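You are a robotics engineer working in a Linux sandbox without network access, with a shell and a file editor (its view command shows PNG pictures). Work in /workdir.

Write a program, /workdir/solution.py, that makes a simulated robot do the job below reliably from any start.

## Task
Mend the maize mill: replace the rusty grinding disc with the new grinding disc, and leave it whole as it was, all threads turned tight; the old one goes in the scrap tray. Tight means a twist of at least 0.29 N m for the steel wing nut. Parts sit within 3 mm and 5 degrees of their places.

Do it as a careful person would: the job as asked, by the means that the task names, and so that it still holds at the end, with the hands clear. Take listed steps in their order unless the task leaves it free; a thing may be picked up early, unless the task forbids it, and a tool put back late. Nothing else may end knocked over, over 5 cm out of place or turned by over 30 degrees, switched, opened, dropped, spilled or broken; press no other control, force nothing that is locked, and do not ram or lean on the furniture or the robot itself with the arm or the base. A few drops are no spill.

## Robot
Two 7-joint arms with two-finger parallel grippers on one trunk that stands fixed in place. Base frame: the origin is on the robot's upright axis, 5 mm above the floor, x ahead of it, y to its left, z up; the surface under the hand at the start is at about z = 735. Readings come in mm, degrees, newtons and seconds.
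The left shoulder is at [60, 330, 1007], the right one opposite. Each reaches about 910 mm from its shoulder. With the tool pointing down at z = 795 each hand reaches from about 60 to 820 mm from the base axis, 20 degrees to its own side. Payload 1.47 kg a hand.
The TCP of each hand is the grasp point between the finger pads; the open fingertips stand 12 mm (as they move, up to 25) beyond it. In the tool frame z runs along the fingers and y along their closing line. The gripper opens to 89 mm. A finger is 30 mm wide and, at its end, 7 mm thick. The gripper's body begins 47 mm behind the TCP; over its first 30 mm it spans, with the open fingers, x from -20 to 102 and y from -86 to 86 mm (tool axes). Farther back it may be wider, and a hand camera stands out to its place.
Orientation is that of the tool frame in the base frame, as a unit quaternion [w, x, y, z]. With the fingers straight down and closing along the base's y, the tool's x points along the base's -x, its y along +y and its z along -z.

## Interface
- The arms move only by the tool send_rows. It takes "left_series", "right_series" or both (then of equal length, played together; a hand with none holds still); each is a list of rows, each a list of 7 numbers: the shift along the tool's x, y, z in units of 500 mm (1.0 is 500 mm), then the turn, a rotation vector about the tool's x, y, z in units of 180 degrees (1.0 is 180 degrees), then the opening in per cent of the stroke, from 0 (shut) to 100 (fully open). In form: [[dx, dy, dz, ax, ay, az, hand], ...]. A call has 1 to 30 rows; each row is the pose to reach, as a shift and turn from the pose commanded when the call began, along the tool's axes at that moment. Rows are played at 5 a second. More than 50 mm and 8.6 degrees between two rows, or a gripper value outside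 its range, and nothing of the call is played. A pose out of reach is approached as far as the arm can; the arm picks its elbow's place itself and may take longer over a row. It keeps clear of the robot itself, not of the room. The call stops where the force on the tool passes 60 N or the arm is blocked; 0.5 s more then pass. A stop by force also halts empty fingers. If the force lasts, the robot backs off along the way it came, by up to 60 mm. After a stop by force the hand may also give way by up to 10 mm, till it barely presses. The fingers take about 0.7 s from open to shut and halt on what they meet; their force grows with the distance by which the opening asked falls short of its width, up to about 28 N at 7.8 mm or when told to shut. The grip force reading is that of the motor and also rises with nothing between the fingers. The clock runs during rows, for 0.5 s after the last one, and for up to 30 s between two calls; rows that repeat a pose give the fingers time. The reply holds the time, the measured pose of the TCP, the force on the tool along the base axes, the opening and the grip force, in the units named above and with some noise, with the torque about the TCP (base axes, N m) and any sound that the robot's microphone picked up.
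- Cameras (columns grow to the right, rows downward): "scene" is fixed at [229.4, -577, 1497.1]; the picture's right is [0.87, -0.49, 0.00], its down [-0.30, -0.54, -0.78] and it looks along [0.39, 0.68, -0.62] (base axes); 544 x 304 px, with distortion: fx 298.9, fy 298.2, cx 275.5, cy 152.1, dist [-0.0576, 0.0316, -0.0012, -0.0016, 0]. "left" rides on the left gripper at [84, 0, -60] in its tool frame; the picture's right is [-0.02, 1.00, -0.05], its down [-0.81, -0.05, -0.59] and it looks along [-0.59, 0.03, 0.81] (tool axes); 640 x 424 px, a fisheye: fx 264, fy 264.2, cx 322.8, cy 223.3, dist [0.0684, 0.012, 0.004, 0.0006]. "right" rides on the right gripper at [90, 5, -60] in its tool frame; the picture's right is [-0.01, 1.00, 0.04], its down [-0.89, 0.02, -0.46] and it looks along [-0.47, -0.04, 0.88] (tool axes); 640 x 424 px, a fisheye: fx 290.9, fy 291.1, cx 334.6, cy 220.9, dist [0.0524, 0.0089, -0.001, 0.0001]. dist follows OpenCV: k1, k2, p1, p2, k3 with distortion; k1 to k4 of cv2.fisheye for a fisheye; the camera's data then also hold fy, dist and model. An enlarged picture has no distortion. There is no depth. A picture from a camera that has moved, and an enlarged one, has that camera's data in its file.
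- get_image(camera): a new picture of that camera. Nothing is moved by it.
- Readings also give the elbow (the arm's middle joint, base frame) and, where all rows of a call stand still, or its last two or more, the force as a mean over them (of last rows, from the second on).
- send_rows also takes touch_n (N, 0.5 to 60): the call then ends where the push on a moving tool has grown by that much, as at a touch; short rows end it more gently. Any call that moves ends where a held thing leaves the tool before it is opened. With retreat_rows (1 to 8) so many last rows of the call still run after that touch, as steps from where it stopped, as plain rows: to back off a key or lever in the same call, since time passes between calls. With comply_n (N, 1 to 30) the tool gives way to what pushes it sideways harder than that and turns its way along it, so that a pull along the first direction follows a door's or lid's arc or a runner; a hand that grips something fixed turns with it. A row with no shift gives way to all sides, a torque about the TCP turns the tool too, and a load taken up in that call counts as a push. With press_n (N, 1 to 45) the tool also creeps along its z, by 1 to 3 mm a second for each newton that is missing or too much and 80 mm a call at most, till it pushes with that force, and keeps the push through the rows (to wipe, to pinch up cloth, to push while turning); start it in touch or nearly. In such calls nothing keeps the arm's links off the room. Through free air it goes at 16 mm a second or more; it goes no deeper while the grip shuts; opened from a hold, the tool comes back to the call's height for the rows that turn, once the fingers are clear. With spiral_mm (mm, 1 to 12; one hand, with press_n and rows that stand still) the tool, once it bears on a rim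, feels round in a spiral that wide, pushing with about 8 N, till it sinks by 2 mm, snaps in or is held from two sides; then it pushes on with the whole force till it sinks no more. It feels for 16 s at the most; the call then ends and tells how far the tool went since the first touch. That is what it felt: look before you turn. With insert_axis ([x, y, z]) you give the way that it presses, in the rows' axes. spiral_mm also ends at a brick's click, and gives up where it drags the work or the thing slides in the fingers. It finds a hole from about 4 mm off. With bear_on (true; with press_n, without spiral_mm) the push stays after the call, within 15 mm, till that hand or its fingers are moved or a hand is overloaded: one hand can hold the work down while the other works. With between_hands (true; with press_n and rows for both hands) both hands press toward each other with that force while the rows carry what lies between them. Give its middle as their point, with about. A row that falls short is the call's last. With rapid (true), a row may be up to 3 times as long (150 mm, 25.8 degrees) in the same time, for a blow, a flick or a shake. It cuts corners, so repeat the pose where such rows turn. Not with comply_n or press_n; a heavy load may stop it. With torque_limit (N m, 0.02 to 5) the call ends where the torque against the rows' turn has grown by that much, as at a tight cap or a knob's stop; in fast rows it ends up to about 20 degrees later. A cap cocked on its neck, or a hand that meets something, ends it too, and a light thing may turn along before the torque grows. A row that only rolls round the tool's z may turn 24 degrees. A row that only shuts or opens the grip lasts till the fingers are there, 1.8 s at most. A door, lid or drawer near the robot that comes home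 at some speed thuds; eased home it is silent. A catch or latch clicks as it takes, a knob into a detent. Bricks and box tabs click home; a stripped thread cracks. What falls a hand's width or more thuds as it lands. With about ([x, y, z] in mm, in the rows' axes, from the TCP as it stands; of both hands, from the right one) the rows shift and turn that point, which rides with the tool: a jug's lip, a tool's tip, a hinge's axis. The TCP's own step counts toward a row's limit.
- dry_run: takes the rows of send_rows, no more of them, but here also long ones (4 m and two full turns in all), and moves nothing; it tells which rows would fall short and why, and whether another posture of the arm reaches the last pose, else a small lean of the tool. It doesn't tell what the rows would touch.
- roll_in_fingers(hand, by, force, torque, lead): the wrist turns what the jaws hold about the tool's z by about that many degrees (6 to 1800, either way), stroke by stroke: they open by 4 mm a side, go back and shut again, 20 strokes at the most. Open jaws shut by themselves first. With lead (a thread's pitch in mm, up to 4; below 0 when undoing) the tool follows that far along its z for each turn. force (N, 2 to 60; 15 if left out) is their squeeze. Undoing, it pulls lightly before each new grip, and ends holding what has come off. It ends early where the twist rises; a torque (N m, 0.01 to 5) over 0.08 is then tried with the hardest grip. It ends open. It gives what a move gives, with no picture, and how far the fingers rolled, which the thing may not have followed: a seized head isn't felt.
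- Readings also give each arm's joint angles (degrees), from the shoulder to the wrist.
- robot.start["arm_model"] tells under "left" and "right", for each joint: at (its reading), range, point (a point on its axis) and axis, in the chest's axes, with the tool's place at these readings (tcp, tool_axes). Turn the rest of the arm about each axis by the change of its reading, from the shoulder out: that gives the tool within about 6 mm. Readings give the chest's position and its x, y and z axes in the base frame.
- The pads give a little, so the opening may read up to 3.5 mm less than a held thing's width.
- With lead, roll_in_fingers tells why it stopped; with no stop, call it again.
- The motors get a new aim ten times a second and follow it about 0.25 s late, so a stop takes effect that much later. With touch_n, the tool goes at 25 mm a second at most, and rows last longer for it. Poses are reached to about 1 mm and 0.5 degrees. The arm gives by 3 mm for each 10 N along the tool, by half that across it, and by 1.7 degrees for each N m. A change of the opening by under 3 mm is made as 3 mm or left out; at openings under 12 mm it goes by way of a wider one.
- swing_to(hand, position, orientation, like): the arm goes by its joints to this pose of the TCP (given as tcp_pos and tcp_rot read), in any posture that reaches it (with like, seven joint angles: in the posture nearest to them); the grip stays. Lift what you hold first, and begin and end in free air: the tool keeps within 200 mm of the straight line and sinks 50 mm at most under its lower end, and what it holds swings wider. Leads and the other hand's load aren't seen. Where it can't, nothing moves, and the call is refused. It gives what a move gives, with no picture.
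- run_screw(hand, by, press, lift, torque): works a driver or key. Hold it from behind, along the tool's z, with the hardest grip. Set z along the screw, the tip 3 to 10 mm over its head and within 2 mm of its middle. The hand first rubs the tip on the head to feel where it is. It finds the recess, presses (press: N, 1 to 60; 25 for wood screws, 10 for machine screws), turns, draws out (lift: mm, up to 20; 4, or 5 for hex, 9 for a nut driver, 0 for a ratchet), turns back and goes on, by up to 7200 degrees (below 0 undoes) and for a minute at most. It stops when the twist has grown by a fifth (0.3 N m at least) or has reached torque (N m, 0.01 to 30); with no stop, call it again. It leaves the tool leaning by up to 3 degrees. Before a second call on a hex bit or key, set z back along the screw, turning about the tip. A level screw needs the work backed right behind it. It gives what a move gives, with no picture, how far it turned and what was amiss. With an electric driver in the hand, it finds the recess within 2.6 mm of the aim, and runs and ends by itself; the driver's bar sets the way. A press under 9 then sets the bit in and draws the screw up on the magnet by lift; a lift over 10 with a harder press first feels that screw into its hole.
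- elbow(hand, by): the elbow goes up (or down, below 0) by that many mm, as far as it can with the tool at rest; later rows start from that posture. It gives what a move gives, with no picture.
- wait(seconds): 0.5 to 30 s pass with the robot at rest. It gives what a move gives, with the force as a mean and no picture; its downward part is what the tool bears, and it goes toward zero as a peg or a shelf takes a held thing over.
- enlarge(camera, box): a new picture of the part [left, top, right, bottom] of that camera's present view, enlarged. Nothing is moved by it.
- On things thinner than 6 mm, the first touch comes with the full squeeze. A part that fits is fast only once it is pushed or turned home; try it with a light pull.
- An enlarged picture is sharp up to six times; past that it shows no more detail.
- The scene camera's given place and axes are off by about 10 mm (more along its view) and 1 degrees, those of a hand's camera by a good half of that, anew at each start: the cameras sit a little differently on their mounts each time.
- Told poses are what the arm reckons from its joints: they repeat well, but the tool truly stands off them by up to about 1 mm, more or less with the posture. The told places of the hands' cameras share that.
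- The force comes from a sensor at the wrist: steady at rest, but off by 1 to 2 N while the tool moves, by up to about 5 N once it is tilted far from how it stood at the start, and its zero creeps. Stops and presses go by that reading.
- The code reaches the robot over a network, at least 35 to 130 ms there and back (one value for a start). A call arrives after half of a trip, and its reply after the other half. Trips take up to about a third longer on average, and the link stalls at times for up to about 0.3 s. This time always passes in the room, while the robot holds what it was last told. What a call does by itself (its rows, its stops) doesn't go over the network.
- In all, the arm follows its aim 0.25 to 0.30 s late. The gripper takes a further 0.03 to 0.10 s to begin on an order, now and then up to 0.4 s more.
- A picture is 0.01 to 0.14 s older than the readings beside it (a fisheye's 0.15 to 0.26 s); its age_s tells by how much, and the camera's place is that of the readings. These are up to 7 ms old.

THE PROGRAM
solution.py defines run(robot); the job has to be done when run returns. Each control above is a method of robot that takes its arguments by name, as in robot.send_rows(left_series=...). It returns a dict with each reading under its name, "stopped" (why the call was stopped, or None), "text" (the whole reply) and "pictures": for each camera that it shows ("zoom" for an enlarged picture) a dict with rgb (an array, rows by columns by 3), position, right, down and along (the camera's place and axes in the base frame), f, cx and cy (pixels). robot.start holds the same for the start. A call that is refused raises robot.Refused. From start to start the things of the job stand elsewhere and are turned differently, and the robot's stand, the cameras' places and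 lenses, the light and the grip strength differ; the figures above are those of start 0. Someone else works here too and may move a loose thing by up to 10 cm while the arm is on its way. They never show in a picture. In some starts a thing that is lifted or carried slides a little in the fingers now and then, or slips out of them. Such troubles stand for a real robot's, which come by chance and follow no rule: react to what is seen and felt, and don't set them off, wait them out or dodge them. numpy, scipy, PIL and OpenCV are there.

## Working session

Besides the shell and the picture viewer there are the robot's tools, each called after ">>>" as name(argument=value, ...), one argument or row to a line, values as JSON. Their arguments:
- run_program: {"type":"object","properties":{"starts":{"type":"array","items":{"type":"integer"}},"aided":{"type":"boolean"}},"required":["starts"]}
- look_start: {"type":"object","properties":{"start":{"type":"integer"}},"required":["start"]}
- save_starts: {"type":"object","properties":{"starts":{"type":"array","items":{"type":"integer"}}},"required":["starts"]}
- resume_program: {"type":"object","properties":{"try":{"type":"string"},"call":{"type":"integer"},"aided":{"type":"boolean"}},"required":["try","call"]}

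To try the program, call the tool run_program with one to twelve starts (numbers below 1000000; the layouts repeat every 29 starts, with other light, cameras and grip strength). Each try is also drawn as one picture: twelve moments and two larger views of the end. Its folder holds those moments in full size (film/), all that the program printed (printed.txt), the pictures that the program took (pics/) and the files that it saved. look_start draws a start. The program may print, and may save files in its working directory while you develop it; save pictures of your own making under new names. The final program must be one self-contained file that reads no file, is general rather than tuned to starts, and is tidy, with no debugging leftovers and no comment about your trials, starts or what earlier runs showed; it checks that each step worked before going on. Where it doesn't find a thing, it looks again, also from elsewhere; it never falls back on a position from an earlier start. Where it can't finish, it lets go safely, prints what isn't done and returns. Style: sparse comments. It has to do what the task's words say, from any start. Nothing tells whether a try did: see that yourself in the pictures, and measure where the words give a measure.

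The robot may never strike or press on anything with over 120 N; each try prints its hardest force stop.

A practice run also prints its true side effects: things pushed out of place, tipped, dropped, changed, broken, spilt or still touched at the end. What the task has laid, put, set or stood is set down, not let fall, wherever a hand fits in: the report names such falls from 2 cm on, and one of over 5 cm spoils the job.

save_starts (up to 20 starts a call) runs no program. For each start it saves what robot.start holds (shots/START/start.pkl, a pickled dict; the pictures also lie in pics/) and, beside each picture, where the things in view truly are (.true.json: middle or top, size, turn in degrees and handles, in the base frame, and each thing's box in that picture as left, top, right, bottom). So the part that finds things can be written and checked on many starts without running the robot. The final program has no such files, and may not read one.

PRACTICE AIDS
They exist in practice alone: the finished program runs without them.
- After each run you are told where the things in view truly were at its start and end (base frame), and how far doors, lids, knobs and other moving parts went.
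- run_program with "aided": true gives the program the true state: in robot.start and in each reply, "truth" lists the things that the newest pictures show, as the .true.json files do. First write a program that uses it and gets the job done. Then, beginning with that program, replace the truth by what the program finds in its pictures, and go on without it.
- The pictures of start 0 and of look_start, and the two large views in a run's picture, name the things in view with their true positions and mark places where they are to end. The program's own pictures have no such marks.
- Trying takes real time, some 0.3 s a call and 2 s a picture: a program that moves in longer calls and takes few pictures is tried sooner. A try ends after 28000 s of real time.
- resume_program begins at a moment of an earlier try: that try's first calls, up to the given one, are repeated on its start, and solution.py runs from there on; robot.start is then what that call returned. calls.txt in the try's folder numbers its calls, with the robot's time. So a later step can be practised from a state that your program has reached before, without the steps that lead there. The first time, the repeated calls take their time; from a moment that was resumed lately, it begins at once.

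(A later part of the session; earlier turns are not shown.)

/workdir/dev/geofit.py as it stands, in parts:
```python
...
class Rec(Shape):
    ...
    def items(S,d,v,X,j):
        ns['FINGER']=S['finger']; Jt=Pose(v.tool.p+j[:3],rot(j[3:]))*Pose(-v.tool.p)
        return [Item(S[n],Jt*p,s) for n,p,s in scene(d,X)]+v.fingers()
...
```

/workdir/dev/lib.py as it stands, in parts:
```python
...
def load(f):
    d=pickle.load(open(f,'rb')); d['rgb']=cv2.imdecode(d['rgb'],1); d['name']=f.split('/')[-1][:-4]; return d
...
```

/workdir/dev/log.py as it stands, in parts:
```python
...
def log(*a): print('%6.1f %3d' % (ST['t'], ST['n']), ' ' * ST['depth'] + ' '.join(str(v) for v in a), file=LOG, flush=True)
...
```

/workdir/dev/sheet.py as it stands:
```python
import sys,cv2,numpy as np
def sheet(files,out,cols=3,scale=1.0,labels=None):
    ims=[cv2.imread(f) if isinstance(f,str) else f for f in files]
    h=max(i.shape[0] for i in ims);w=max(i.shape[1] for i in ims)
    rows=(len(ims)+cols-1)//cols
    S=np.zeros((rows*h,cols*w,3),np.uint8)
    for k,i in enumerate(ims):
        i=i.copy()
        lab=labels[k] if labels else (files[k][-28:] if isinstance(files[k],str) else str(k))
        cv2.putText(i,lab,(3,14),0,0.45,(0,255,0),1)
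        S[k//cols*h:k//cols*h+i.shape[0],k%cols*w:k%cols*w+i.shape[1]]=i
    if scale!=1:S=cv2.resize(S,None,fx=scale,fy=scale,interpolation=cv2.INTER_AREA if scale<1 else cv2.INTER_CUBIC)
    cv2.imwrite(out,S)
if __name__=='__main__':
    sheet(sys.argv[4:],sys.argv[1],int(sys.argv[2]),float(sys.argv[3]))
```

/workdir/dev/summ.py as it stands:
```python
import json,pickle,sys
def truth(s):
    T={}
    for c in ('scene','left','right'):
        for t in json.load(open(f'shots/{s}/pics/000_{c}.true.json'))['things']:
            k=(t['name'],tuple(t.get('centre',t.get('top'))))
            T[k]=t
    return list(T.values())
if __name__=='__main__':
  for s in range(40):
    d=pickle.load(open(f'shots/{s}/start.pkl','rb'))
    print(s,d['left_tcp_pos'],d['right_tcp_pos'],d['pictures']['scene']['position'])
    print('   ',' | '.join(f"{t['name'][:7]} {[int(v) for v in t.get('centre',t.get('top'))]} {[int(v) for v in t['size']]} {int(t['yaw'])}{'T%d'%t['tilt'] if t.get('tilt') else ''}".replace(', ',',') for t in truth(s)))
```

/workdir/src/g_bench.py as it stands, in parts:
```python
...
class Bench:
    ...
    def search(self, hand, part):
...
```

```bash
cd /workdir && for r in 009_start8 009_start39; do echo == $r; grep -v ' pic ' runs/$r/log.txt | awk '{ if (match($0, /q \[[^]]*\]/)) { q=substr($0,RSTART,RLENGTH); match($0,/\[[-0-9., ]*\] w/); print $1,$2,$4,$5,$6,substr($0,RSTART,RLENGTH-2),q } else if ($3==">") print $1,$3,$4,$5,$6 }' | sed 's/, /,/g' | head -90 | cut -c1-110; done | head -130
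```

```text
== 009_start8
0.0 > find_everything  
2.1 1 send r 7 [559.7,-230.7,1130.1] q [26,8,-17,80,2,91,-141]
3.8 3 send r 2 [559.6,-230.5,1129.7] q [26,8,-17,80,2,91,-141]
5.2 5 send r 2 [559.6,-230.5,1129.7] q [26,8,-17,80,2,91,-141]
6.7 7 send r 2 [559.6,-230.5,1129.7] q [26,8,-17,80,2,91,-141]
13.8 9 send r 30 [560.0,-259.5,1129.3] q [38,8,-34,81,5,91,88]
14.8 10 send r 2 [560.4,-260.5,1129.4] q [39,8,-35,81,5,91,96]
17.6 12 send r 10 [379.3,-420.2,1129.1] q [40,-37,-36,114,-20,96,23]
19.9 13 send l 8 [560.2,379.4,1130.8] q [112,-19,-102,81,-19,94,-136]
21.6 15 send l 2 [560.6,380.1,1130.6] q [112,-19,-102,81,-19,94,-136]
23.0 17 send l 2 [560.6,380.1,1130.6] q [112,-19,-102,81,-19,94,-136]
24.4 19 send l 2 [560.6,380.1,1130.6] q [112,-19,-102,81,-19,94,-136]
31.1 21 send l 30 [579.9,329.4,1129.9] q [143,-14,-135,76,-9,93,96]
32.0 22 send l 1 [580.2,329.8,1130.6] q [143,-14,-135,76,-9,93,96]
35.2 24 send l 13 [539.8,120.0,1130.3] q [155,-20,-117,75,-17,95,36]
35.2 > feel_table left 
35.2 > travel left [424.
42.8 26 send l 9 [424.6,27.6,1130.2] q [143,-2,-102,89,-2,90,1]
45.4 27 send l 10 [424.2,28.1,784.5] q [163,-32,-123,125,-40,43,28]
48.7 28 send l 17 [424.8,27.5,761.5] q [164,-37,-124,124,-47,43,32]
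49.5 29 send l 1 [423.9,28.9,803.6] q [158,-32,-116,125,-41,47,29]
49.5 > travel left [637.5
55.3 30 send l 23 [637.3,102.1,998.2] q [160,-55,-99,67,-54,95,-114]
56.6 31 elbo l 0 [637.5,103.6,997.8] q [171,-37,-133,69,-26,83,-126]
57.8 32 send l 3 [636.9,100.9,998.2] q [172,-37,-132,69,-26,83,-125]
57.8 > travel left [637.5
61.3 35 send l 14 [637.4,100.8,998.7] q [168,-41,-125,68,-32,85,-38]
62.4 36 elbo l 0 [637.0,100.3,998.8] q [174,-37,-136,69,-25,82,-41]
63.5 37 send l 3 [638.0,102.6,997.4] q [173,-37,-136,69,-25,82,-41]
63.5 > travel left [637.5
67.1 40 send l 14 [637.8,102.6,998.3] q [169,-40,-127,68,-31,84,45]
68.0 41 elbo l 0 [637.8,102.7,998.2] q [171,-38,-132,69,-27,83,44]
69.2 42 send l 3 [637.8,102.6,998.3] q [171,-38,-132,69,-27,83,44]
69.2 > travel left [637.5
73.0 45 send l 15 [637.3,102.2,997.9] q [168,-40,-126,69,-31,84,136]
74.0 46 elbo l 0 [637.3,102.2,998.0] q [173,-36,-136,69,-24,82,132]
75.2 47 send l 3 [637.4,102.3,997.9] q [173,-36,-136,69,-24,82,133]
75.2 > remove near wing
75.2 > unscrew left near
75.2 > reach_nut left near
75.2 > travel left [565.3
83.2 50 send l 11 [565.4,109.7,998.3] q [147,-33,-106,91,-32,79,81]
84.5 51 elbo l 0 [565.0,109.7,998.4] q [167,-18,-136,93,-13,73,68]
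85.7 52 send l 3 [566.0,110.1,975.1] q [166,-20,-136,95,-14,70,69]
85.7 > observe left near
85.7 > travel left [565.5
90.3 54 send l 19 [565.7,110.1,982.3] q [146,-38,-102,93,-38,80,-47]
91.7 55 elbo l 0 [566.4,110.6,982.6] q [167,-19,-137,94,-14,71,-63]
92.7 56 send l 2 [565.1,109.7,979.7] q [166,-19,-136,95,-13,70,-63]
93.8 57 send l 3 [565.4,109.5,962.4] q [164,-21,-134,96,-16,68,-61]
95.4 58 send l 5 [565.9,109.6,945.2] q [158,-25,-126,99,-22,66,-57]
96.6 59 send l 1 [565.1,109.8,945.2] q [158,-24,-126,99,-22,66,-57]
98.2 60 send l 3 [565.5,109.8,975.3] q [157,-23,-124,96,-20,70,-58]
98.2 > reach_nut left near
98.2 > travel left [565.5
99.8 61 send l 5 [566.0,110.3,983.8] q [157,-23,-125,94,-19,72,-46]
101.0 62 send l 3 [565.6,110.0,977.3] q [157,-23,-124,95,-20,71,-46]
101.0 > observe left near
101.0 > travel left [565.4
104.2 64 send l 12 [565.6,109.5,983.5] q [158,-23,-124,94,-20,72,31]
105.2 65 send l 2 [565.5,109.3,973.3] q [157,-23,-124,96,-20,70,31]
106.3 66 send l 3 [565.2,109.9,956.4] q [157,-25,-125,97,-21,68,31]
107.9 67 send l 5 [565.3,109.5,937.5] q [156,-27,-123,99,-24,67,33]
109.5 68 send l 1 [565.4,109.6,937.8] q [156,-27,-123,99,-24,67,33]
111.0 69 send l 5 [565.4,109.5,938.0] q [158,-26,-125,99,-23,66,105]
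114.0 70 send l 11 [565.8,109.7,938.0] q [144,-50,-96,96,-50,81,-58]
115.5 71 send l 1 [565.8,109.8,938.1] q [144,-50,-96,96,-50,81,-58]
117.9 72 send l 9 [565.3,109.1,938.7] q [157,-26,-125,99,-23,66,105]
120.9 73 send l 11 [565.6,109.4,938.6] q [144,-50,-95,96,-51,82,-58]
122.6 74 send l 1 [565.5,109.3,938.9] q [144,-50,-95,96,-51,82,-58]
125.0 75 send l 9 [565.5,109.7,939.5] q [157,-26,-125,99,-23,66,105]
128.0 76 send l 11 [565.1,110.0,939.7] q [144,-50,-95,96,-50,81,-58]
129.5 77 send l 1 [565.6,109.7,939.9] q [144,-50,-95,96,-50,81,-58]
131.8 78 send l 9 [565.5,109.5,940.4] q [157,-26,-125,99,-23,67,105]
134.9 79 send l 11 [565.3,109.5,940.6] q [144,-50,-95,96,-51,81,-58]
136.6 80 send l 1 [565.6,109.6,940.7] q [144,-50,-95,96,-51,81,-58]
139.0 81 send l 9 [565.5,109.6,941.2] q [157,-26,-124,98,-23,67,105]
141.9 82 send l 11 [565.9,110.2,940.2] q [144,-50,-96,96,-50,81,-58]
143.5 83 send l 1 [565.5,109.3,940.5] q [144,-50,-96,96,-50,81,-58]
145.9 84 send l 9 [565.6,109.7,941.0] q [158,-26,-125,99,-23,67,105]
148.9 85 send l 11 [565.3,109.8,940.9] q [144,-50,-95,96,-51,82,-58]
150.5 86 send l 1 [565.7,109.6,941.3] q [144,-50,-95,96,-51,82,-58]
152.8 87 send l 9 [565.6,109.6,941.8] q [157,-26,-124,98,-23,67,105]
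155.8 88 send l 11 [565.6,109.9,942.3] q [144,-50,-95,96,-51,82,-58]
157.3 89 send l 1 [565.7,109.8,942.4] q [144,-50,-95,96,-51,82,-58]
159.7 90 send l 9 [565.6,109.1,943.1] q [157,-26,-124,98,-23,67,105]
162.7 91 send l 11 [565.1,109.0,942.5] q [144,-50,-95,95,-51,82,-58]
164.4 92 send l 1 [565.6,109.4,942.8] q [144,-50,-95,95,-50,82,-58]
166.8 93 send l 9 [565.5,109.7,943.1] q [157,-25,-125,98,-23,67,105]
169.8 94 send l 11 [565.4,109.4,943.5] q [144,-50,-95,95,-51,82,-58]
== 009_start39
0.0 > find_everything  
2.2 1 send r 7 [560.2,-230.3,1130.1] q [27,8,-18,80,3,91,-142]
3.8 3 send r 2 [560.1,-230.1,1129.9] q [27,8,-18,80,3,91,-142]
5.2 5 send r 2 [560.1,-230.1,1129.9] q [27,8,-18,80,3,91,-142]
6.7 7 send r 2 [560.1,-230.1,1129.9] q [27,8,-18,80,3,91,-142]
13.9 9 send r 30 [560.4,-258.9,1129.8] q [39,8,-35,81,5,91,88]
14.9 10 send r 2 [560.1,-260.4,1130.2] q [40,8,-36,81,5,91,96]
18.3 12 send r 10 [380.0,-419.7,1129.9] q [42,-37,-37,114,-21,97,24]
20.2 13 send l 6 [560.2,379.9,1130.2] q [111,-20,-100,81,-20,94,-135]
21.9 15 send l 2 [560.1,380.1,1130.0] q [111,-20,-100,81,-20,94,-135]
23.4 17 send l 2 [560.1,380.1,1130.0] q [111,-20,-100,81,-20,94,-135]
24.8 19 send l 2 [560.1,380.1,1130.0] q [111,-20,-100,81,-20,94,-135]
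31.4 21 send l 30 [579.9,329.7,1130.3] q [143,-13,-135,77,-9,93,96]
32.2 22 send l 1 [579.8,329.5,1130.4] q [143,-13,-135,77,-9,93,96]
35.5 24 send l 13 [539.8,119.9,1130.0] q [155,-19,-117,75,-17,94,36]
35.5 > feel_table left 
35.5 > travel left [416.
43.0 26 send l 9 [416.7,-28.4,1130.1] q [166,-18,-106,80,-17,94,12]
45.6 27 send l 10 [416.3,-28.5,783.6] q [169,-42,-119,116,-48,51,32]
48.6 28 send l 17 [416.6,-28.2,764.4] q [169,-46,-119,116,-54,51,35]
49.4 29 send l 1 [416.4,-27.7,803.4] q [165,-43,-113,117,-50,54,33]
49.4 > travel left [
55.2 30 send l 23 [626.1,65.9,1035.0] q [169,-56,-94,57,-58,103,-116]
56.5 31 elbo l 0 [626.5,65.5,1035.3] q [174,-43,-122,59,-35,92,-123]
57.7 32 send l 3 [627.2,65.1,1005.5] q [172,-44,-121,64,-36,88,-122]
57.7 > travel left [
61.2 35 send l 14 [627.9,65.1,1035.4] q [175,-43,-122,58,-36,93,-38]
62.1 36 elbo l 0 [627.9,65.1,1035.5] q [175,-43,-122,58,-36,93,-38]
63.3 37 send l 3 [627.1,65.4,1011.2] q [172,-43,-121,64,-36,89,-37]
64.5 38 send l 3 [626.9,65.2,1005.9] q [172,-43,-121,65,-36,88,-37]
64.5 > travel left [
68.0 41 send l 14 [627.4,65.2,1026.9] q [175,-42,-125,60,-34,91,45]
68.9 42 elbo l 0 [627.4,65.2,1026.8] q [175,-42,-125,60,-34,91,45]
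70.1 43 send l 3 [627.1,64.9,1006.0] q [172,-42,-124,65,-34,87,46]
70.1 > travel left [
73.8 46 send l 15 [627.9,64.4,1036.2] q [175,-43,-122,58,-35,93,136]
74.7 47 elbo l 0 [627.9,64.5,1036.3] q [175,-43,-122,58,-35,93,136]
75.9 48 send l 3 [626.8,65.5,1018.4] q [173,-43,-122,62,-35,90,137]
```

```bash
cd /workdir && python -c "
import pickle
s=pickle.load(open('shots/0/start.pkl','rb'))
import numpy as np
m=s['arm_model']['left']
for k,v in m.items(): print(k, np.round(np.array(v),3).tolist())
m=s['arm_model']['right']
for k,v in m.items(): print(k, np.round(np.array(v),3).tolist())
"; cat dev/reach.py | head -60
```

```text
at [46.2, -21.66, -12.48, 93.99, -4.8, 107.14, -146.84]
range [[-175.0, 175.0], [-116.0, 118.0], [-175.0, 175.0], [-3.0, 181.0], [-175.0, 175.0], [-95.0, 178.0], [-175.0, 175.0]]
point [[60.0, 330.0, 0.0], [60.0, 330.0, 0.0], [-14.8, 408.0, 272.3], [26.3, 381.5, 291.2], [284.8, 220.3, 466.0], [284.8, 220.3, 466.0], [348.4, 178.8, 369.0]]
axis [[0.0, 0.0, -1.0], [0.722, 0.692, 0.0], [0.255, -0.266, -0.929], [0.566, 0.821, -0.08], [-0.8, 0.523, -0.295], [0.547, 0.837, 0.0], [-0.0, -0.0, 1.0]]
import sys; sys.path.insert(0,'dev')
from summ import truth
import numpy as np,pickle
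d=pickle.load(open('shots/0/start.pkl','rb'))
for side in ('left','right'):
    m=d['arm_model'][side];P=np.array(m['point'])
    print(np.linalg.norm(P[3]-P[1]),np.linalg.norm(P[5]-P[3]),np.linalg.norm((P[6]-P[5])[:2]),P[5][2]-m['tcp'][2])
def marg(p,s,dz=0):
    z=p[2]+dz+246.8-1007
    return np.sqrt(648.8**2-z*z)+76-np.hypot(p[0]-60,p[1]-330*s)
for s in range(29):
    T=truth(s)
    nuts=sorted([t['centre'] for t in T if 'nut' in t['name']])
    nd=[t['centre'] for t in T if 'new' in t['name']][0]
    br=[t['centre'] for t in T if 'bridge' in t['name']][0]
    tr=[t['top'] for t in T if t['name']=='scrap'][0]
    print(s,'far nut L %4.0f R %4.0f | bridge+70 L %4.0f R %4.0f | new L %4.0f R %4.0f | tray L %4.0f R %4.0f'%(marg(nuts[1],1,15),marg(nuts[1],-1,15),marg(br,1,90),marg(br,-1,90),marg(nd,1,20),marg(nd,-1,20),marg(tr,1,40),marg(tr,-1,40)))
for s in range(0,40,2):
    d=pickle.load(open(f'shots/{s}/start.pkl','rb'))
    o=''
    for side in('left','right'):
        p=d['pictures'][side];R=np.diag([-1,1,-1])
        o+=f" {np.round(R@(p['position']-d[side+'_tcp_pos']))} {np.round(R@p['along'],2)} {p['f']}"
    print(s,o,d['chest position'])Traceback (most recent call last):
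    return bound(*args, **kwds)
numpy._core._exceptions._UFuncOutputCastingError: Cannot cast ufunc 'multiply' output from dtype('float64') to dtype('bool') with casting rule 'same_kind'

During handling of the above exception, another exception occurred:

Traceback (most recent call last):
  File "<string>", line 6, in <module>
    for k,v in m.items(): print(k, np.round(np.array(v),3).tolist())
                                   ~~~~~~~~^^^^^^^^^^^^^^^
numpy._core._exceptions._UFuncOutputCastingError: Cannot cast ufunc 'multiply' output from dtype('float64') to dtype('bool') with casting rule 'same_kind'
```

```bash
cd /workdir && python -c "
import pickle,os
import numpy as np
for k in sorted(map(int,os.listdir('shots'))):
    s=pickle.load(open(f'shots/{k}/start.pkl','rb'))
    print(k,np.round(s['left_tcp_pos']).astype(int).tolist(),np.round(s['left_joint angles']).astype(int).tolist(),np.round(s['right_tcp_pos']).astype(int).tolist(),np.round(s['right_joint angles']).astype(int).tolist())
" | sed 's/, /,/g'; python - <<'E'
import pickle
s=pickle.load(open('/workdir/shots/0/start.pkl','rb'))
print({k:v for k,v in s['arm_model']['right'].items() if k not in('range',)})
E
```

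```text
0 [349,179,1226] [46,-22,-12,94,-5,107,-147] [373,-120,1128] [57,-20,-18,109,-6,90,-140]
1 [363,149,1122] [55,-25,-18,114,-7,90,-141] [358,-159,1162] [62,-26,-23,107,-10,97,-140]
2 [380,337,1209] [90,-49,-41,96,-35,120,-139] [391,-26,1150] [38,-3,5,90,0,93,-138]
3 [360,153,1111] [67,-28,-26,116,-12,89,-137] [346,-184,1188] [71,-30,-28,104,-14,103,-136]
4 [354,167,1202] [75,-26,-30,98,-14,105,-136] [367,-137,1111] [58,-24,-20,115,-8,88,-140]
5 [404,225,1153] [86,-35,-45,105,-24,101,-138] [370,-130,1182] [60,-18,-20,99,-6,99,-141]
6 [359,157,1176] [48,-22,-12,104,-5,98,-145] [372,-122,1156] [57,-18,-18,103,-6,94,-141]
7 [349,177,1197] [76,-29,-30,101,-15,105,-135] [350,-177,1168] [62,-28,-22,108,-11,99,-140]
8 [331,208,1179] [78,-38,-30,108,-19,105,-132] [376,-110,1227] [41,-10,-5,84,-1,106,-144]
9 [349,178,1152] [64,-30,-24,111,-12,97,-139] [368,-134,1209] [59,-17,-20,92,-6,103,-142]
10 [355,164,1136] [66,-29,-25,113,-12,93,-138] [360,-153,1212] [68,-21,-26,94,-9,105,-139]
11 [387,254,1168] [79,-38,-40,106,-24,104,-140] [378,-102,1221] [40,-9,-3,84,-1,105,-144]
12 [356,162,1211] [67,-23,-26,96,-10,105,-140] [363,-147,1166] [61,-23,-22,104,-8,97,-140]
13 [318,228,1188] [55,-36,-18,109,-11,105,-144] [319,-26,1215] [44,-8,5,84,1,104,-131]
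14 [328,215,1198] [52,-32,-17,105,-9,105,-145] [374,-116,1104] [53,-19,-15,113,-5,86,-141]
15 [360,155,1214] [55,-20,-18,94,-6,105,-143] [359,-155,1209] [62,-21,-22,95,-8,104,-141]
16 [356,164,1133] [64,-29,-24,114,-12,93,-138] [381,-90,1202] [37,-9,0,88,0,102,-143]
17 [336,202,1185] [62,-32,-23,107,-12,103,-140] [370,-126,1197] [58,-16,-19,94,-5,101,-141]
18 [321,225,1180] [64,-38,-24,110,-15,105,-138] [374,-117,1171] [54,-16,-16,100,-4,96,-142]
19 [358,157,1207] [55,-21,-18,96,-6,103,-143] [364,-145,1179] [61,-22,-21,101,-8,99,-140]
20 [366,284,1136] [67,-42,-35,116,-23,100,-144] [376,-109,1135] [53,-17,-15,106,-4,91,-141]
21 [346,185,1194] [72,-30,-28,102,-14,104,-136] [379,-97,1152] [43,-14,-6,101,-2,93,-142]
22 [344,187,1113] [49,-32,-16,121,-8,90,-144] [386,-60,1167] [36,-8,4,92,0,95,-141]
23 [346,183,1120] [70,-35,-29,118,-16,93,-135] [376,-110,1175] [51,-15,-13,98,-3,97,-142]
24 [370,127,1160] [57,-19,-18,103,-6,95,-141] [353,-170,1196] [68,-26,-26,100,-12,103,-138]
25 [345,184,1116] [67,-35,-27,119,-15,92,-136] [378,-103,1129] [52,-16,-14,107,-4,89,-141]
26 [325,217,1158] [64,-38,-24,115,-15,101,-138] [380,-92,1208] [40,-9,-3,86,0,103,-143]
27 [345,187,1169] [59,-30,-21,109,-10,99,-141] [357,-161,1196] [60,-23,-21,100,-8,102,-141]
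28 [458,66,1160] [24,3,10,82,0,95,-146] [317,-230,1151] [61,-41,-23,118,-15,101,-139]
29 [332,208,1226] [64,-30,-24,97,-12,110,-140] [380,-93,1197] [37,-10,0,89,0,101,-143]
30 [362,149,1165] [54,-22,-16,105,-6,96,-142] [359,-158,1178] [62,-24,-22,103,-9,99,-140]
31 [472,465,1124] [-74,-12,49,99,9,89,154] [320,-11,1200] [46,-7,5,86,1,101,-130]
32 [368,132,1161] [54,-20,-16,104,-6,95,-142] [367,-137,1161] [61,-21,-21,104,-8,96,-140]
33 [358,158,1129] [46,-25,-12,114,-5,91,-144] [379,-100,1206] [41,-10,-5,88,-1,102,-143]
34 [342,192,1141] [59,-33,-22,116,-12,95,-140] [367,-137,1106] [58,-24,-20,116,-8,87,-140]
35 [361,151,1208] [47,-19,-12,95,-4,103,-145] [372,-121,1167] [57,-18,-18,101,-6,96,-141]
36 [344,188,1144] [63,-33,-24,114,-13,96,-139] [363,-148,1199] [68,-21,-26,96,-10,102,-139]
37 [349,176,1131] [64,-31,-24,116,-12,93,-138] [379,-99,1138] [52,-15,-14,104,-4,91,-141]
38 [324,220,1157] [76,-43,-29,114,-20,104,-132] [385,-75,1185] [35,-8,3,90,0,98,-142]
39 [396,240,1148] [80,-36,-42,108,-24,100,-140] [378,-102,1208] [42,-11,-6,88,-1,103,-143]
{'at': [57.06, -19.66, -18.24, 109.0, -6.04, 89.7, -140.15], 'point': [[60.0, -330.0, 0.0], [60.0, -330.0, 0.0], [6.4, -412.7, 275.9], [45.7, -382.3, 292.7], [314.2, -168.9, 368.2], [314.2, -168.9, 368.2], [372.6, -120.1, 271.3]], 'axis': [[0.0, 0.0, 1.0], [-0.8392, 0.5438, 0.0], [-0.183, -0.2824, 0.9417], [-0.6368, 0.7638, 0.1053], [0.7678, 0.6407, -0.0045], [-0.6407, 0.7678, 0.0001], [0.0005, 0.0006, -1.0]], 'slides': [False, False, False, False, False, False, False], 'tcp': [372.7, -120.1, 121.5], 'tool_axes': [[-1.0, 0.0001, -0.0005], [0.0001, 1.0, 0.0006], [0.0005, 0.0006, -1.0]]}
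```

```bash
cd /workdir && for r in runs/009_*; do python - $r <<'E'
import sys,re,numpy as np
L={'l':[],'r':[]}
for l in open(sys.argv[1]+'/log.txt'):
    m=re.search(r'\. (send|elbo) (\w) .* q (\[[^]]*\])',l)
    if m: L[m[2]].append([float(l.split()[0])]+eval(m[3]))
for h in 'lr':
    a=np.array(L[h]); print(sys.argv[1][5:],h,'min',a[:,1:].min(0).astype(int).tolist(),'max',a[:,1:].max(0).astype(int).tolist(),'t(|J3|>70)',a[np.abs(a[:,3])>70,0][[0,-1]] if (np.abs(a[:,3])>70).any() else '')
E
done; dev/L 009_start7 700 720
```

```text
009_start16 l min [6, -61, -147, 46, -57, 23, -156] max [175, 68, 17, 151, 43, 105, 135] t(|J3|>70) [ 32.5 411.9]
009_start16 r min [22, -35, -33, 62, -18, 40, -141] max [63, 34, -9, 115, 18, 96, 97] t(|J3|>70) 
009_start24 l min [13, -58, -129, 49, -58, 25, -154] max [175, 50, 4, 146, 34, 104, 139] t(|J3|>70) [ 33.3 450.6]
009_start24 r min [52, -18, -151, 79, -27, 31, -145] max [172, 42, -48, 141, 44, 101, 77] t(|J3|>70) [ 14.7 556.7]
009_start39 l min [111, -65, -139, 43, -76, 51, -135] max [176, -13, -88, 117, -9, 106, 137] t(|J3|>70) [ 20.2 272. ]
009_start39 r min [27, -37, -37, 80, -21, 91, -142] max [42, 8, -18, 114, 5, 97, 96] t(|J3|>70) 
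009_start4 l min [21, -10, -106, 67, -3, 26, -160] max [87, 51, 5, 146, 55, 113, 111] t(|J3|>70) [31.9 44.9]
009_start4 r min [42, -50, -65, 80, -34, 91, -144] max [63, 13, -36, 112, 12, 105, 91] t(|J3|>70) 
009_start7 l min [20, -56, -136, 44, -56, 22, -161] max [175, 52, -2, 149, 56, 114, 139] t(|J3|>70) [ 20.2 504.7]
009_start7 r min [48, -49, -152, 70, -36, 38, -145] max [153, 32, -42, 129, 39, 96, 85] t(|J3|>70) [ 14.1 480.2]
009_start8 l min [97, -81, -137, 40, -80, 43, -136] max [176, -2, -56, 142, -2, 109, 136] t(|J3|>70) [ 19.9 625. ]
009_start8 r min [26, -37, -36, 80, -20, 91, -141] max [40, 8, -17, 114, 5, 96, 96] t(|J3|>70) 
 701.4 392 . l 3 [509.3,33.2,946.6] w 53.6 f [0.5,-0.3,-0.4] m [0.05,0.07,-0.01] q [65,16,-35,102,10,63,-70] 
 701.4 392 > tighten near wing nut
 701.4 392 > reach_nut left near wing nut 
 701.4 392 > travel left [509.2 32.1 955.6] 53.8
 702.9 393 . l 4 [509.5,33.3,960.0] w 53.6 f [0.4,-0.2,-0.4] m [0.03,0.04,0.0] q [65,16,-35,100,10,66,-67] 
 704.1 394 . l 3 [509.5,33.0,955.9] w 53.6 f [0.4,-0.3,-0.2] m [0.05,0.05,0.0] q [65,16,-35,101,10,65,-67] 
 704.1 394 > observe left near wing nut
 704.1 395 = seen True near wing nut score 0.77 [509.3 31.9 886. ] y-179.1 t0.0 TRUE d [-0.7 0.9 -1. ] y1.0 t0
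 704.1 395 > travel left [509.3 31.9 957.5]
 708.1 396 . l 14 [509.5,33.1,960.4] w 53.6 f [0.4,-0.3,-0.2] m [0.05,0.04,-0.01] q [77,20,-50,100,17,67,23] 
 709.1 397 . l 2 [509.6,33.1,957.3] w 53.6 f [0.4,-0.2,-0.2] m [0.04,0.04,0.0] q [77,20,-50,100,17,67,22] 
 710.4 398 . l 3 [509.0,31.6,940.8] w 53.6 f [0.4,-0.2,-0.2] m [0.03,0.05,0.0] q [77,21,-49,102,17,64,22] 
 712.1 399 . l 5 {'touch_n': 5} [509.3,31.8,922.4] w 53.6 f [0.3,-0.1,-0.2] m [0.02,0.03,0.0] q [76,22,-48,104,18,62,21] 
 713.4 400 . l 3 [509.4,31.8,922.7] w 53.6 f [0.3,0.0,-0.3] m [0.01,0.04,0.0] q [76,22,-48,104,18,62,21] 
 713.4 400 twist 0.000 angle -0.2 w 53.6
 714.6 401 . l 1 [509.4,32.0,922.7] w 6.7 f [0.1,0.6,-0.3] m [0.0,0.03,0.0] q [76,22,-48,104,18,62,21] 
 716.3 402 . l 3 [510.0,32.5,952.4] w 53.6 f [0.3,-0.3,-0.7] m [0.05,0.03,-0.01] q [76,20,-49,101,16,65,22] 
 716.3 402 > reach_nut left near wing nut 
 716.3 402 > travel left [509.3 31.9 956. ] 53.8
 717.8 403 . l 4 [509.8,32.1,956.1] w 53.6 f [0.3,-0.3,-0.3] m [0.06,0.03,-0.01] q [76,19,-49,101,16,66,23] 
 719.0 404 . l 3 [509.8,32.2,956.1] w 53.6 f [0.4,-0.3,-0.4] m [0.05,0.04,-0.01] q [76,19,-49,101,16,66,23] 
 719.0 404 > observe left near wing nut
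 719.0 405 = seen True near wing nut score 0.79 [509.5 32.1 886.3] y-179.0 t0.0 TRUE d [-0.5 1.1 -0.7] y1.0 t0
 719.0 405 > travel left [509.5 32.1 957.8]
```

```bash
cd /workdir && for r in 009_start7 009_start24 009_start16; do echo $r; grep '= mill' runs/$r/log.txt | cut -c1-100; grep -A1 'twist 0.000\|twist -0.0\|twist 0.0[0-3].* w 5' runs/$r/log.txt | grep 'send l 1 ' | sed 's/  */ /g; s/, /,/g' | cut -c1-90; grep twist runs/$r/log.txt | awk '{printf "%s/%s/%s ", $4,$6,$8} END{print ""}'; done
```

```text
009_start7
  79.0  50 = mill [574.7  32.6 731.5] y0.7 t0.0 s 0.9562 table 731.2 mounts [ 0.51 -3.51  0.63 -0.24
 714.6 401 . send l 1 [509.4,32.0,922.7] w 6.7 f [0.1,0.6,-0.3] m [0.0,0.03,0.0] q [76,22,
 728.3 412 . send l 1 [509.4,32.1,922.5] w 7.2 f [0.8,-2.0,-0.3] m [0.04,0.03,-0.02] q [76
 743.2 424 . send l 1 [509.3,32.0,923.5] w 6.1 f [0.7,1.0,0.1] m [0.02,0.04,0.01] q [75,21
 756.0 434 . send l 1 [509.4,32.0,922.8] w 6.7 f [0.3,-0.9,0.0] m [0.08,0.02,-0.01] q [76,
 789.5 457 . send l 1 [509.2,32.0,922.9] w 6.4 f [0.3,0.3,0.2] m [0.01,0.06,-0.05] q [73,2
 802.2 467 . send l 1 [509.4,32.0,923.0] w 6.7 f [0.3,1.0,0.3] m [-0.02,0.07,-0.02] q [74,
 817.0 479 . send l 1 [509.8,32.3,923.0] w 6.4 f [0.4,-0.3,0.4] m [0.02,0.04,0.01] q [73,2
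 830.0 489 . send l 1 [510.1,31.9,923.1] w 6.1 f [0.2,2.2,0.6] m [0.06,0.11,0.0] q [74,21,
 862.3 511 . send l 1 [508.8,32.0,923.1] w 6.4 f [-1.5,1.8,1.3] m [0.02,0.09,-0.02] q [72,
 877.4 523 . send l 1 [509.5,32.1,923.9] w 4.8 f [0.7,-0.7,0.6] m [0.0,0.07,-0.01] q [73,2
1038.9 615 . send l 1 [640.2,33.0,922.7] w 6.7 f [-0.2,-0.6,0.6] m [0.05,-0.02,0.0] q [36,
1053.8 627 . send l 1 [639.6,33.2,922.3] w 7.2 f [-0.5,-0.4,0.4] m [0.02,-0.06,0.0] q [36,
1066.6 637 . send l 1 [639.7,33.4,923.0] w 6.4 f [-0.1,0.3,0.3] m [0.02,-0.07,-0.02] q [35
1081.7 649 . send l 1 [640.2,33.1,921.6] w 7.2 f [1.2,1.8,0.3] m [0.05,-0.06,0.03] q [36,4
1113.0 670 . send l 1 [640.1,33.2,922.4] w 7.2 f [-0.8,-0.2,0.5] m [0.04,-0.11,-0.01] q [3
1126.2 680 . send l 1 [640.5,32.9,922.7] w 6.7 f [-1.3,-0.8,0.4] m [0.09,-0.16,0.0] q [35,
1141.1 692 . send l 1 [640.4,33.1,923.4] w 5.6 f [-0.9,0.0,0.2] m [0.02,-0.14,-0.01] q [35
1172.0 715 . send l 1 [509.6,32.1,923.1] w 6.1 f [-1.0,-0.3,0.5] m [0.04,-0.13,0.01] q [42
1184.9 725 . send l 1 [509.6,31.7,923.5] w 5.6 f [-1.1,-1.6,0.5] m [-0.02,-0.12,0.01] q [4
0.000/-0.2/53.6 -0.000/-0.0/53.6 0.000/-0.0/53.6 -0.000/-0.0/54.1 -0.010/-0.1/53.6 -0.010/-0.2/54.1 -0.000/-0.3/53.6 0.000/-0.3/54.1 0.000/-0.0/53.6 -0.000/0.4/54.1 -0.060/-8.1/4.0 0.190/-8.8/4.0 0.210/-10.5/4.0 0.250/-11.7/4.0 0.330/-13.3/4.0 0.350/-14.8/4.0 0.420/-16.1/4.0 0.400/-17.6/4.0 0.450/-18.9/4.0 -0.000/-0.1/53.6 0.000/-0.1/54.4 -0.010/0.1/53.6 -0.010/0.1/53.6 0.000/0.2/53.6 -0.000/-0.1/54.4 -0.010/0.2/54.1 -0.180/-4.6/4.0 0.150/-5.3/4.0 0.230/-7.0/4.0 0.250/-8.0/4.0 0.270/-9.8/4.0 0.320/-11.2/4.0 0.330/-12.8/4.0 0.360/-14.3/4.0 0.370/-15.5/4.0 0.450/-16.9/4.0 0.001/-0.1/54.1 -0.010/-0.3/54.4 0.160/-3.0/4.0 0.420/-4.3/4.0 0.370/-5.6/4.0 0.390/-7.0/4.0 0.450/-8.4/4.0 
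009_start24
  79.6  49 = mill [569.7   1.6 732.7] y0.7 t0.0 s 1.0249 table 732.9 mounts [ 2.87  2.52 -2.42 -0.01
1032.2 563 . send l 1 [639.9,2.0,938.3] w 4.0 f [1.4,1.2,1.8] m [-0.04,-0.22,0.04] q [34,4
0.050/-0.2/56.4 -0.070/-3.6/4.0 0.260/-4.0/4.4 0.329/-5.6/4.4 0.370/-7.1/4.4 0.430/-8.6/4.4 0.460/-10.0/4.4 0.510/-11.3/4.4 0.040/0.3/56.4 0.040/0.3/56.8 0.039/-0.3/56.4 -0.150/-1.3/4.4 0.270/-2.1/4.4 0.310/-3.6/4.4 0.349/-5.1/4.4 0.379/-6.5/4.4 0.420/-8.0/4.4 0.440/-9.4/4.4 0.460/-10.9/4.4 0.520/-12.1/4.4 0.050/-0.2/56.4 0.050/-0.1/56.4 0.050/0.1/56.8 0.060/-0.1/57.2 0.050/0.2/56.0 0.060/0.4/57.2 0.060/-0.1/56.8 0.060/-0.1/56.4 -0.140/-1.1/4.4 0.260/-1.7/4.4 0.440/-3.0/4.4 0.440/-4.4/4.4 0.480/-5.6/4.4 0.520/-7.3/4.4 
009_start16
  77.6  48 = mill [618.9 125.8 730.9] y3.8 t0.0 s 0.9501 table 731.4 mounts [-0.48  3.48  2.93 -0.65
 703.6 398 . send l 1 [555.1,121.3,922.4] w 6.3 f [-0.2,1.1,0.4] m [-0.05,-0.04,0.04] q [3
 716.5 408 . send l 1 [555.0,121.4,923.0] w 5.7 f [-0.8,-0.3,0.7] m [-0.07,-0.02,0.07] q [
 867.0 493 . send l 1 [683.7,130.1,922.2] w 6.3 f [-0.2,0.9,-0.3] m [0.06,-0.05,0.05] q [2
 945.9 552 . send l 1 [554.9,121.2,923.8] w 3.6 f [-0.7,1.0,2.6] m [0.0,0.08,0.0] q [25,15
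0.030/0.1/53.1 0.030/0.1/53.5 -0.120/-3.3/4.0 0.290/-4.2/4.0 0.310/-5.4/4.0 0.330/-7.0/4.0 0.390/-8.7/4.0 0.410/-10.1/4.0 0.450/-11.4/4.0 0.470/-12.8/4.0 0.520/-14.2/4.0 0.030/0.2/53.5 0.040/-0.0/53.1 0.040/-0.1/53.5 -0.040/-11.2/4.0 0.250/-12.2/4.0 0.240/-13.5/4.0 0.280/-14.9/4.0 0.310/-16.8/4.0 0.330/-17.9/4.0 0.350/-19.4/4.0 0.370/-21.1/4.0 0.400/-22.5/4.0 0.440/-23.9/4.0 0.460/-25.2/4.0 0.510/-26.7/4.0 0.040/0.2/53.1 0.030/0.1/54.0 -0.150/-0.8/4.0 0.260/-1.5/4.0 0.390/-3.0/4.0 0.440/-4.4/4.0 0.459/-5.9/4.0 0.529/-7.1/4.0 
```

```bash
cd /workdir && grep -n 'TROUBLE\|= held\|= mill' runs/009_start4/log.txt | sed 's/  */ /g' | cut -c1-220 | head -24; t=$(grep -m1 '> set_down' runs/009_start4/log.txt | awk '{print $1}'); echo $t; grep -n ' pic ' runs/009_start4/log.txt | tail -12 | awk '{printf "%s:%s ", $2,$5}'
```

```text
56: 77.6 48 = mill [642.3 90.8 741.7] y6.4 t0.0 s 0.9788 table 741.9 mounts [ 5.51 1.74 0.49 -0.15 -0.34 -0.54] [ 1.59 1.04 -6.48 0.23 -0.33 0.34] tray [ 701. -177. 741.9] y25.0 t0.0 new [484.6 66.5 741.9] y0.0 t0.0
138: 215.7 116 = held near wing nut score 0.84 in_hand [ 0.45 -0.04 31.11] axis [-0.38 -0.02] yaw 90.0 [576.3 83.3 927.2] y-25.9 t0.5 TRUE d [-0.7 0.3 0.2] y154.0 t0
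146: 221.3 119 = held near wing nut score 0.82 in_hand [ 0.45 0.01 31.19] axis [-0.35 -0.12] yaw 90.4 [452.8 196.2 786.1] y-116.2 t0.4 TRUE d [-0.2 0.2 0.1] y64.0 t0
151: 228.5 123 TROUBLE the near wing nut did not come to rest where it should
152: 228.5 123 TROUBLE the near wing nut did not come to rest where it should
153: 228.5 123 TROUBLE the near wing nut did not come to rest where it should
162: 232.1 126 = held near wing nut score 0.39 in_hand [ 0.45 0.01 31.19] axis [-0.35 -0.12] yaw 90.4 [615.9 307.5 785.2] y-86.2 t0.2 TRUE d [ -1.1 -0.5 -51.8] y94.0 t7
166: 238.1 129 TROUBLE the near wing nut did not come to rest where it should
167: 238.1 129 TROUBLE the near wing nut did not come to rest where it should
168: 238.1 129 TROUBLE the near wing nut did not come to rest where it should
177: 241.1 132 = held near wing nut score 0.40 in_hand [ 0.45 0.01 31.19] axis [-0.35 -0.12] yaw 90.4 [516.3 271.9 787.5] y-86.2 t0.2 TRUE d [ -1.7 -0.1 -51.5] y94.0 t7
182: 248.2 136 TROUBLE the near wing nut did not come to rest where it should
183: 248.2 136 TROUBLE the near wing nut did not come to rest where it should
184: 248.2 136 TROUBLE the near wing nut did not come to rest where it should
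193: 253.6 139 = held near wing nut score 0.40 in_hand [ 0.45 0.01 31.19] axis [-0.35 -0.12] yaw 90.4 [469.1 -47.7 786.1] y-146.1 t0.1 TRUE d [ -0.9 1.3 -51.9] y34.0 t7
198: 260.6 143 TROUBLE the near wing nut did not come to rest where it should
199: 260.6 143 TROUBLE the near wing nut did not come to rest where it should
200: 260.6 143 TROUBLE the near wing nut did not come to rest where it should
209: 264.3 146 = held near wing nut score 0.42 in_hand [ 0.45 0.01 31.19] axis [-0.35 -0.12] yaw 90.4 [387.6 131.7 786.4] y-115.9 t0.4 TRUE d [ -2.4 0.7 -51.6] y65.0 t7
214: 271.4 150 TROUBLE the near wing nut did not come to rest where it should
215: 271.4 150 TROUBLE the near wing nut did not come to rest where it should
216: 271.4 150 TROUBLE the near wing nut did not come to rest where it should
225: 274.5 153 = held near wing nut score 0.40 in_hand [ 0.45 0.01 31.19] axis [-0.35 -0.12] yaw 90.4 [396.5 -7.7 787.2] y-146.3 t0.4 TRUE d [ -0.5 1.3 -51.8] y34.0 t7
230: 281.6 157 TROUBLE the near wing nut did not come to rest where it should
215.7
71.0:16 77.6:17 77.6:18 87.0:19 101.1:20 215.7:21 221.3:22 232.1:23 241.1:24 253.6:25 264.3:26 274.5:27 
```

```bash
cd /workdir && dev/L 009_start4 210 240 170; cat dev/lib.py | head -60; python - <<'E'
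import pickle,cv2,numpy as np
ims=[]
for k in (21,22,23):
    d=pickle.load(open(f'/workdir/runs/009_start4/v{k:03d}.pkl','rb'))
    ims.append(cv2.resize(cv2.imdecode(d['rgb'],1)[...,::-1],(450,450)))
cv2.imwrite('/workdir/dev/s.jpg',np.hstack(ims))
E
```

```text
 210.3 112 . l 1 [576.0,83.8,939.8] w 41.1 f [-1.5,1.8,0.6] m [0.02,0.09,0.01] q [21,20,4,94,-1,64,-88] 
 212.8 113 . l 9 {'torque_limit': 0.14} [576.2,83.6,940.2] w 41.1 f [0.4,-0.3,0.1] m [0.06,0.04,0.01] q [42,21,-20,94,8,65,84] 
 214.3 114 . l 4 [575.8,83.7,943.1] w 41.1 f [0.7,-0.3,0.1] m [0.04,0.08,0.01] q [42,21,-19,94,7,65,84] 
 215.7 115 . l 4 [576.3,83.4,958.8] w 41.1 f [0.3,-0.3,-0.3] m [0.05,0.03,0.0] q [42,21,-20,92,7,68,84] 
 215.7 115 > inspect 
 215.7 116 = held near wing nut score 0.84 in_hand [ 0.45 -0.04 31.11] axis [-0.38 -0.02] yaw 90.0 [576.3 83.3 927.2] y-25.9 t0.5 TRUE d [-0.7 0.3 0.2] y154.0 t0
 215.7 116 > park left
 215.7 116 > set_down left 741.9
 215.7 116 > travel left [451.8 196.1 818.1]
 219.4 117 . l 14 [452.4,196.1,963.9] w 41.1 f [0.7,-0.1,-0.3] m [0.02,0.1,0.01] q [37,-10,-17,128,-3,62,-3] 
 221.3 118 . l 6 [452.7,196.6,817.5] w 41.1 f [0.5,-0.1,-0.3] m [0.03,0.06,0.0] q [36,4,-17,139,2,36,-8] 
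 221.3 118 > inspect 
 221.3 119 = held near wing nut score 0.82 in_hand [ 0.45 0.01 31.19] axis [-0.35 -0.12] yaw 90.4 [452.8 196.2 786.1] y-116.2 t0.4 TRUE d [-0.2 0.2 0.1] y64.0 t0
 222.5 120 . l 2 [452.0,195.7,816.9] w 41.1 f [0.6,-0.3,-0.3] m [0.06,0.07,0.01] q [36,4,-17,139,1,36,-7] 
 225.3 121 . l 8 {'touch_n': 4} [452.2,196.2,778.8] w 35.9 f [0.5,-0.1,-0.3] m [0.03,0.06,0.01] q [40,11,-20,140,7,30,-11] 
 227.2 122 . l 6 {'touch_n': 4} [452.1,195.5,767.1] w 35.9 f [0.4,-0.2,0.0] m [0.04,0.05,0.0] q [39,13,-20,140,8,28,-13] 
 228.5 123 . l 3 [451.9,196.1,791.7] w 35.9 f [0.8,-0.3,-0.1] m [0.05,0.1,0.0] q [40,8,-21,140,5,32,-10] 
 228.5 123 TROUBLE the near wing nut did not come to rest where it should
 228.5 123 TROUBLE the near wing nut did not come to rest where it should
 228.5 123 TROUBLE the near wing nut did not come to rest where it should
 228.5 123 > remove near wing nut
 228.5 123 > park left
 228.5 123 > set_down left 741.9
 228.5 123 > travel left [615.7 307.9 818.1]
 231.0 124 . l 9 [615.6,307.9,816.5] w 35.9 f [0.4,-0.3,-0.1] m [0.04,0.04,0.0] q [25,29,-25,106,16,48,-4] 
 232.1 125 . l 2 [615.5,307.8,816.7] w 35.9 f [0.5,-0.2,-0.2] m [0.04,0.06,0.0] q [25,29,-25,106,16,48,-4] 
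 232.1 125 > inspect 
 232.1 126 = held near wing nut score 0.39 in_hand [ 0.45 0.01 31.19] axis [-0.35 -0.12] yaw 90.4 [615.9 307.5 785.2] y-86.2 t0.2 TRUE d [ -1.1 -0.5 -51.8] y94.0 t7
 235.0 127 . l 8 {'touch_n': 4} [616.1,308.2,779.5] w 35.9 f [0.7,-0.1,0.0] m [0.03,0.09,0.01] q [25,34,-25,106,19,44,-6] 
 236.8 128 . l 6 {'touch_n': 4} [616.2,307.4,768.0] w 35.9 f [0.7,-0.2,-0.1] m [0.03,0.09,0.01] q [24,35,-24,106,20,42,-7] 
 238.1 129 . l 3 [615.8,307.5,792.6] w 35.9 f [0.7,-0.1,-0.2] m [0.02,0.09,0.01] q [25,32,-25,106,18,45,-6] 
 238.1 129 TROUBLE the near wing nut did not come to rest where it should
 238.1 129 TROUBLE the near wing nut did not come to rest where it should
 238.1 129 TROUBLE the near wing nut did not come to rest where it should
 238.1 129 > remove near wing nut
 238.1 129 > park left
 238.1 129 > set_down left 741.9
 238.1 129 > travel left [515.7 271.9 818.1]
 240.0 130 . l 6 [515.7,272.1,818.7] w 35.9 f [0.7,-0.2,0.0] m [0.04,0.09,0.01] q [35,13,-28,129,9,39,4] 
import sys,glob,pickle,cv2,numpy as np
sys.path.insert(0,'/workdir/dev')
from sheet import sheet
np.set_printoptions(suppress=True, precision=2, linewidth=200)
def load(f):
    d=pickle.load(open(f,'rb')); d['rgb']=cv2.imdecode(d['rgb'],1); d['name']=f.split('/')[-1][:-4]; return d
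def loadall(run,pat='*'):
    return [load(f) for f in sorted(glob.glob(f'/workdir/runs/{run}*/v???_{pat}.pkl'))]
def show(ds,cols=3,scale=1,out='/workdir/dev/s.jpg'):
    sheet([d['rgb'][...,::-1] for d in ds],out,cols,scale,[d['name'] for d in ds])
def src(*names):
    ns={}
    for n in names:
        f=glob.glob(f'/workdir/src/{n}_*.py')[0]; exec(compile(open(f).read(),f,'exec'),ns)
    return ns
def overlay(view,items,around=(),zoom=1,fing=True,crop=None):
    im=cv2.resize(view.rgb[...,::-1],None,fx=zoom,fy=zoom,interpolation=cv2.INTER_CUBIC); F=view.fingers()
    cols=[(0,255,0),(255,0,255),(0,0,255),(255,255,0),(255,0,0),(0,255,255)]
    for k,it in enumerate(list(items)+(F if fing else [])):
        p,_=it.visible_edges(view.camera.p,[*items,*around,*F])
        for u in (view.project(p)+.5)*zoom-.5:
            if np.abs(u).max()<5000: cv2.circle(im,(int(u[0]*16),int(u[1]*16)),10,cols[k%6],-1,cv2.LINE_AA,4)
    if crop is not None:
        u=(view.project(np.array(crop[0],float))+.5)*zoom; im=cv2.getRectSubPix(im,(crop[1],crop[1]),(float(round(u[0]))+.5,float(round(u[1]))+.5))
    return im
```

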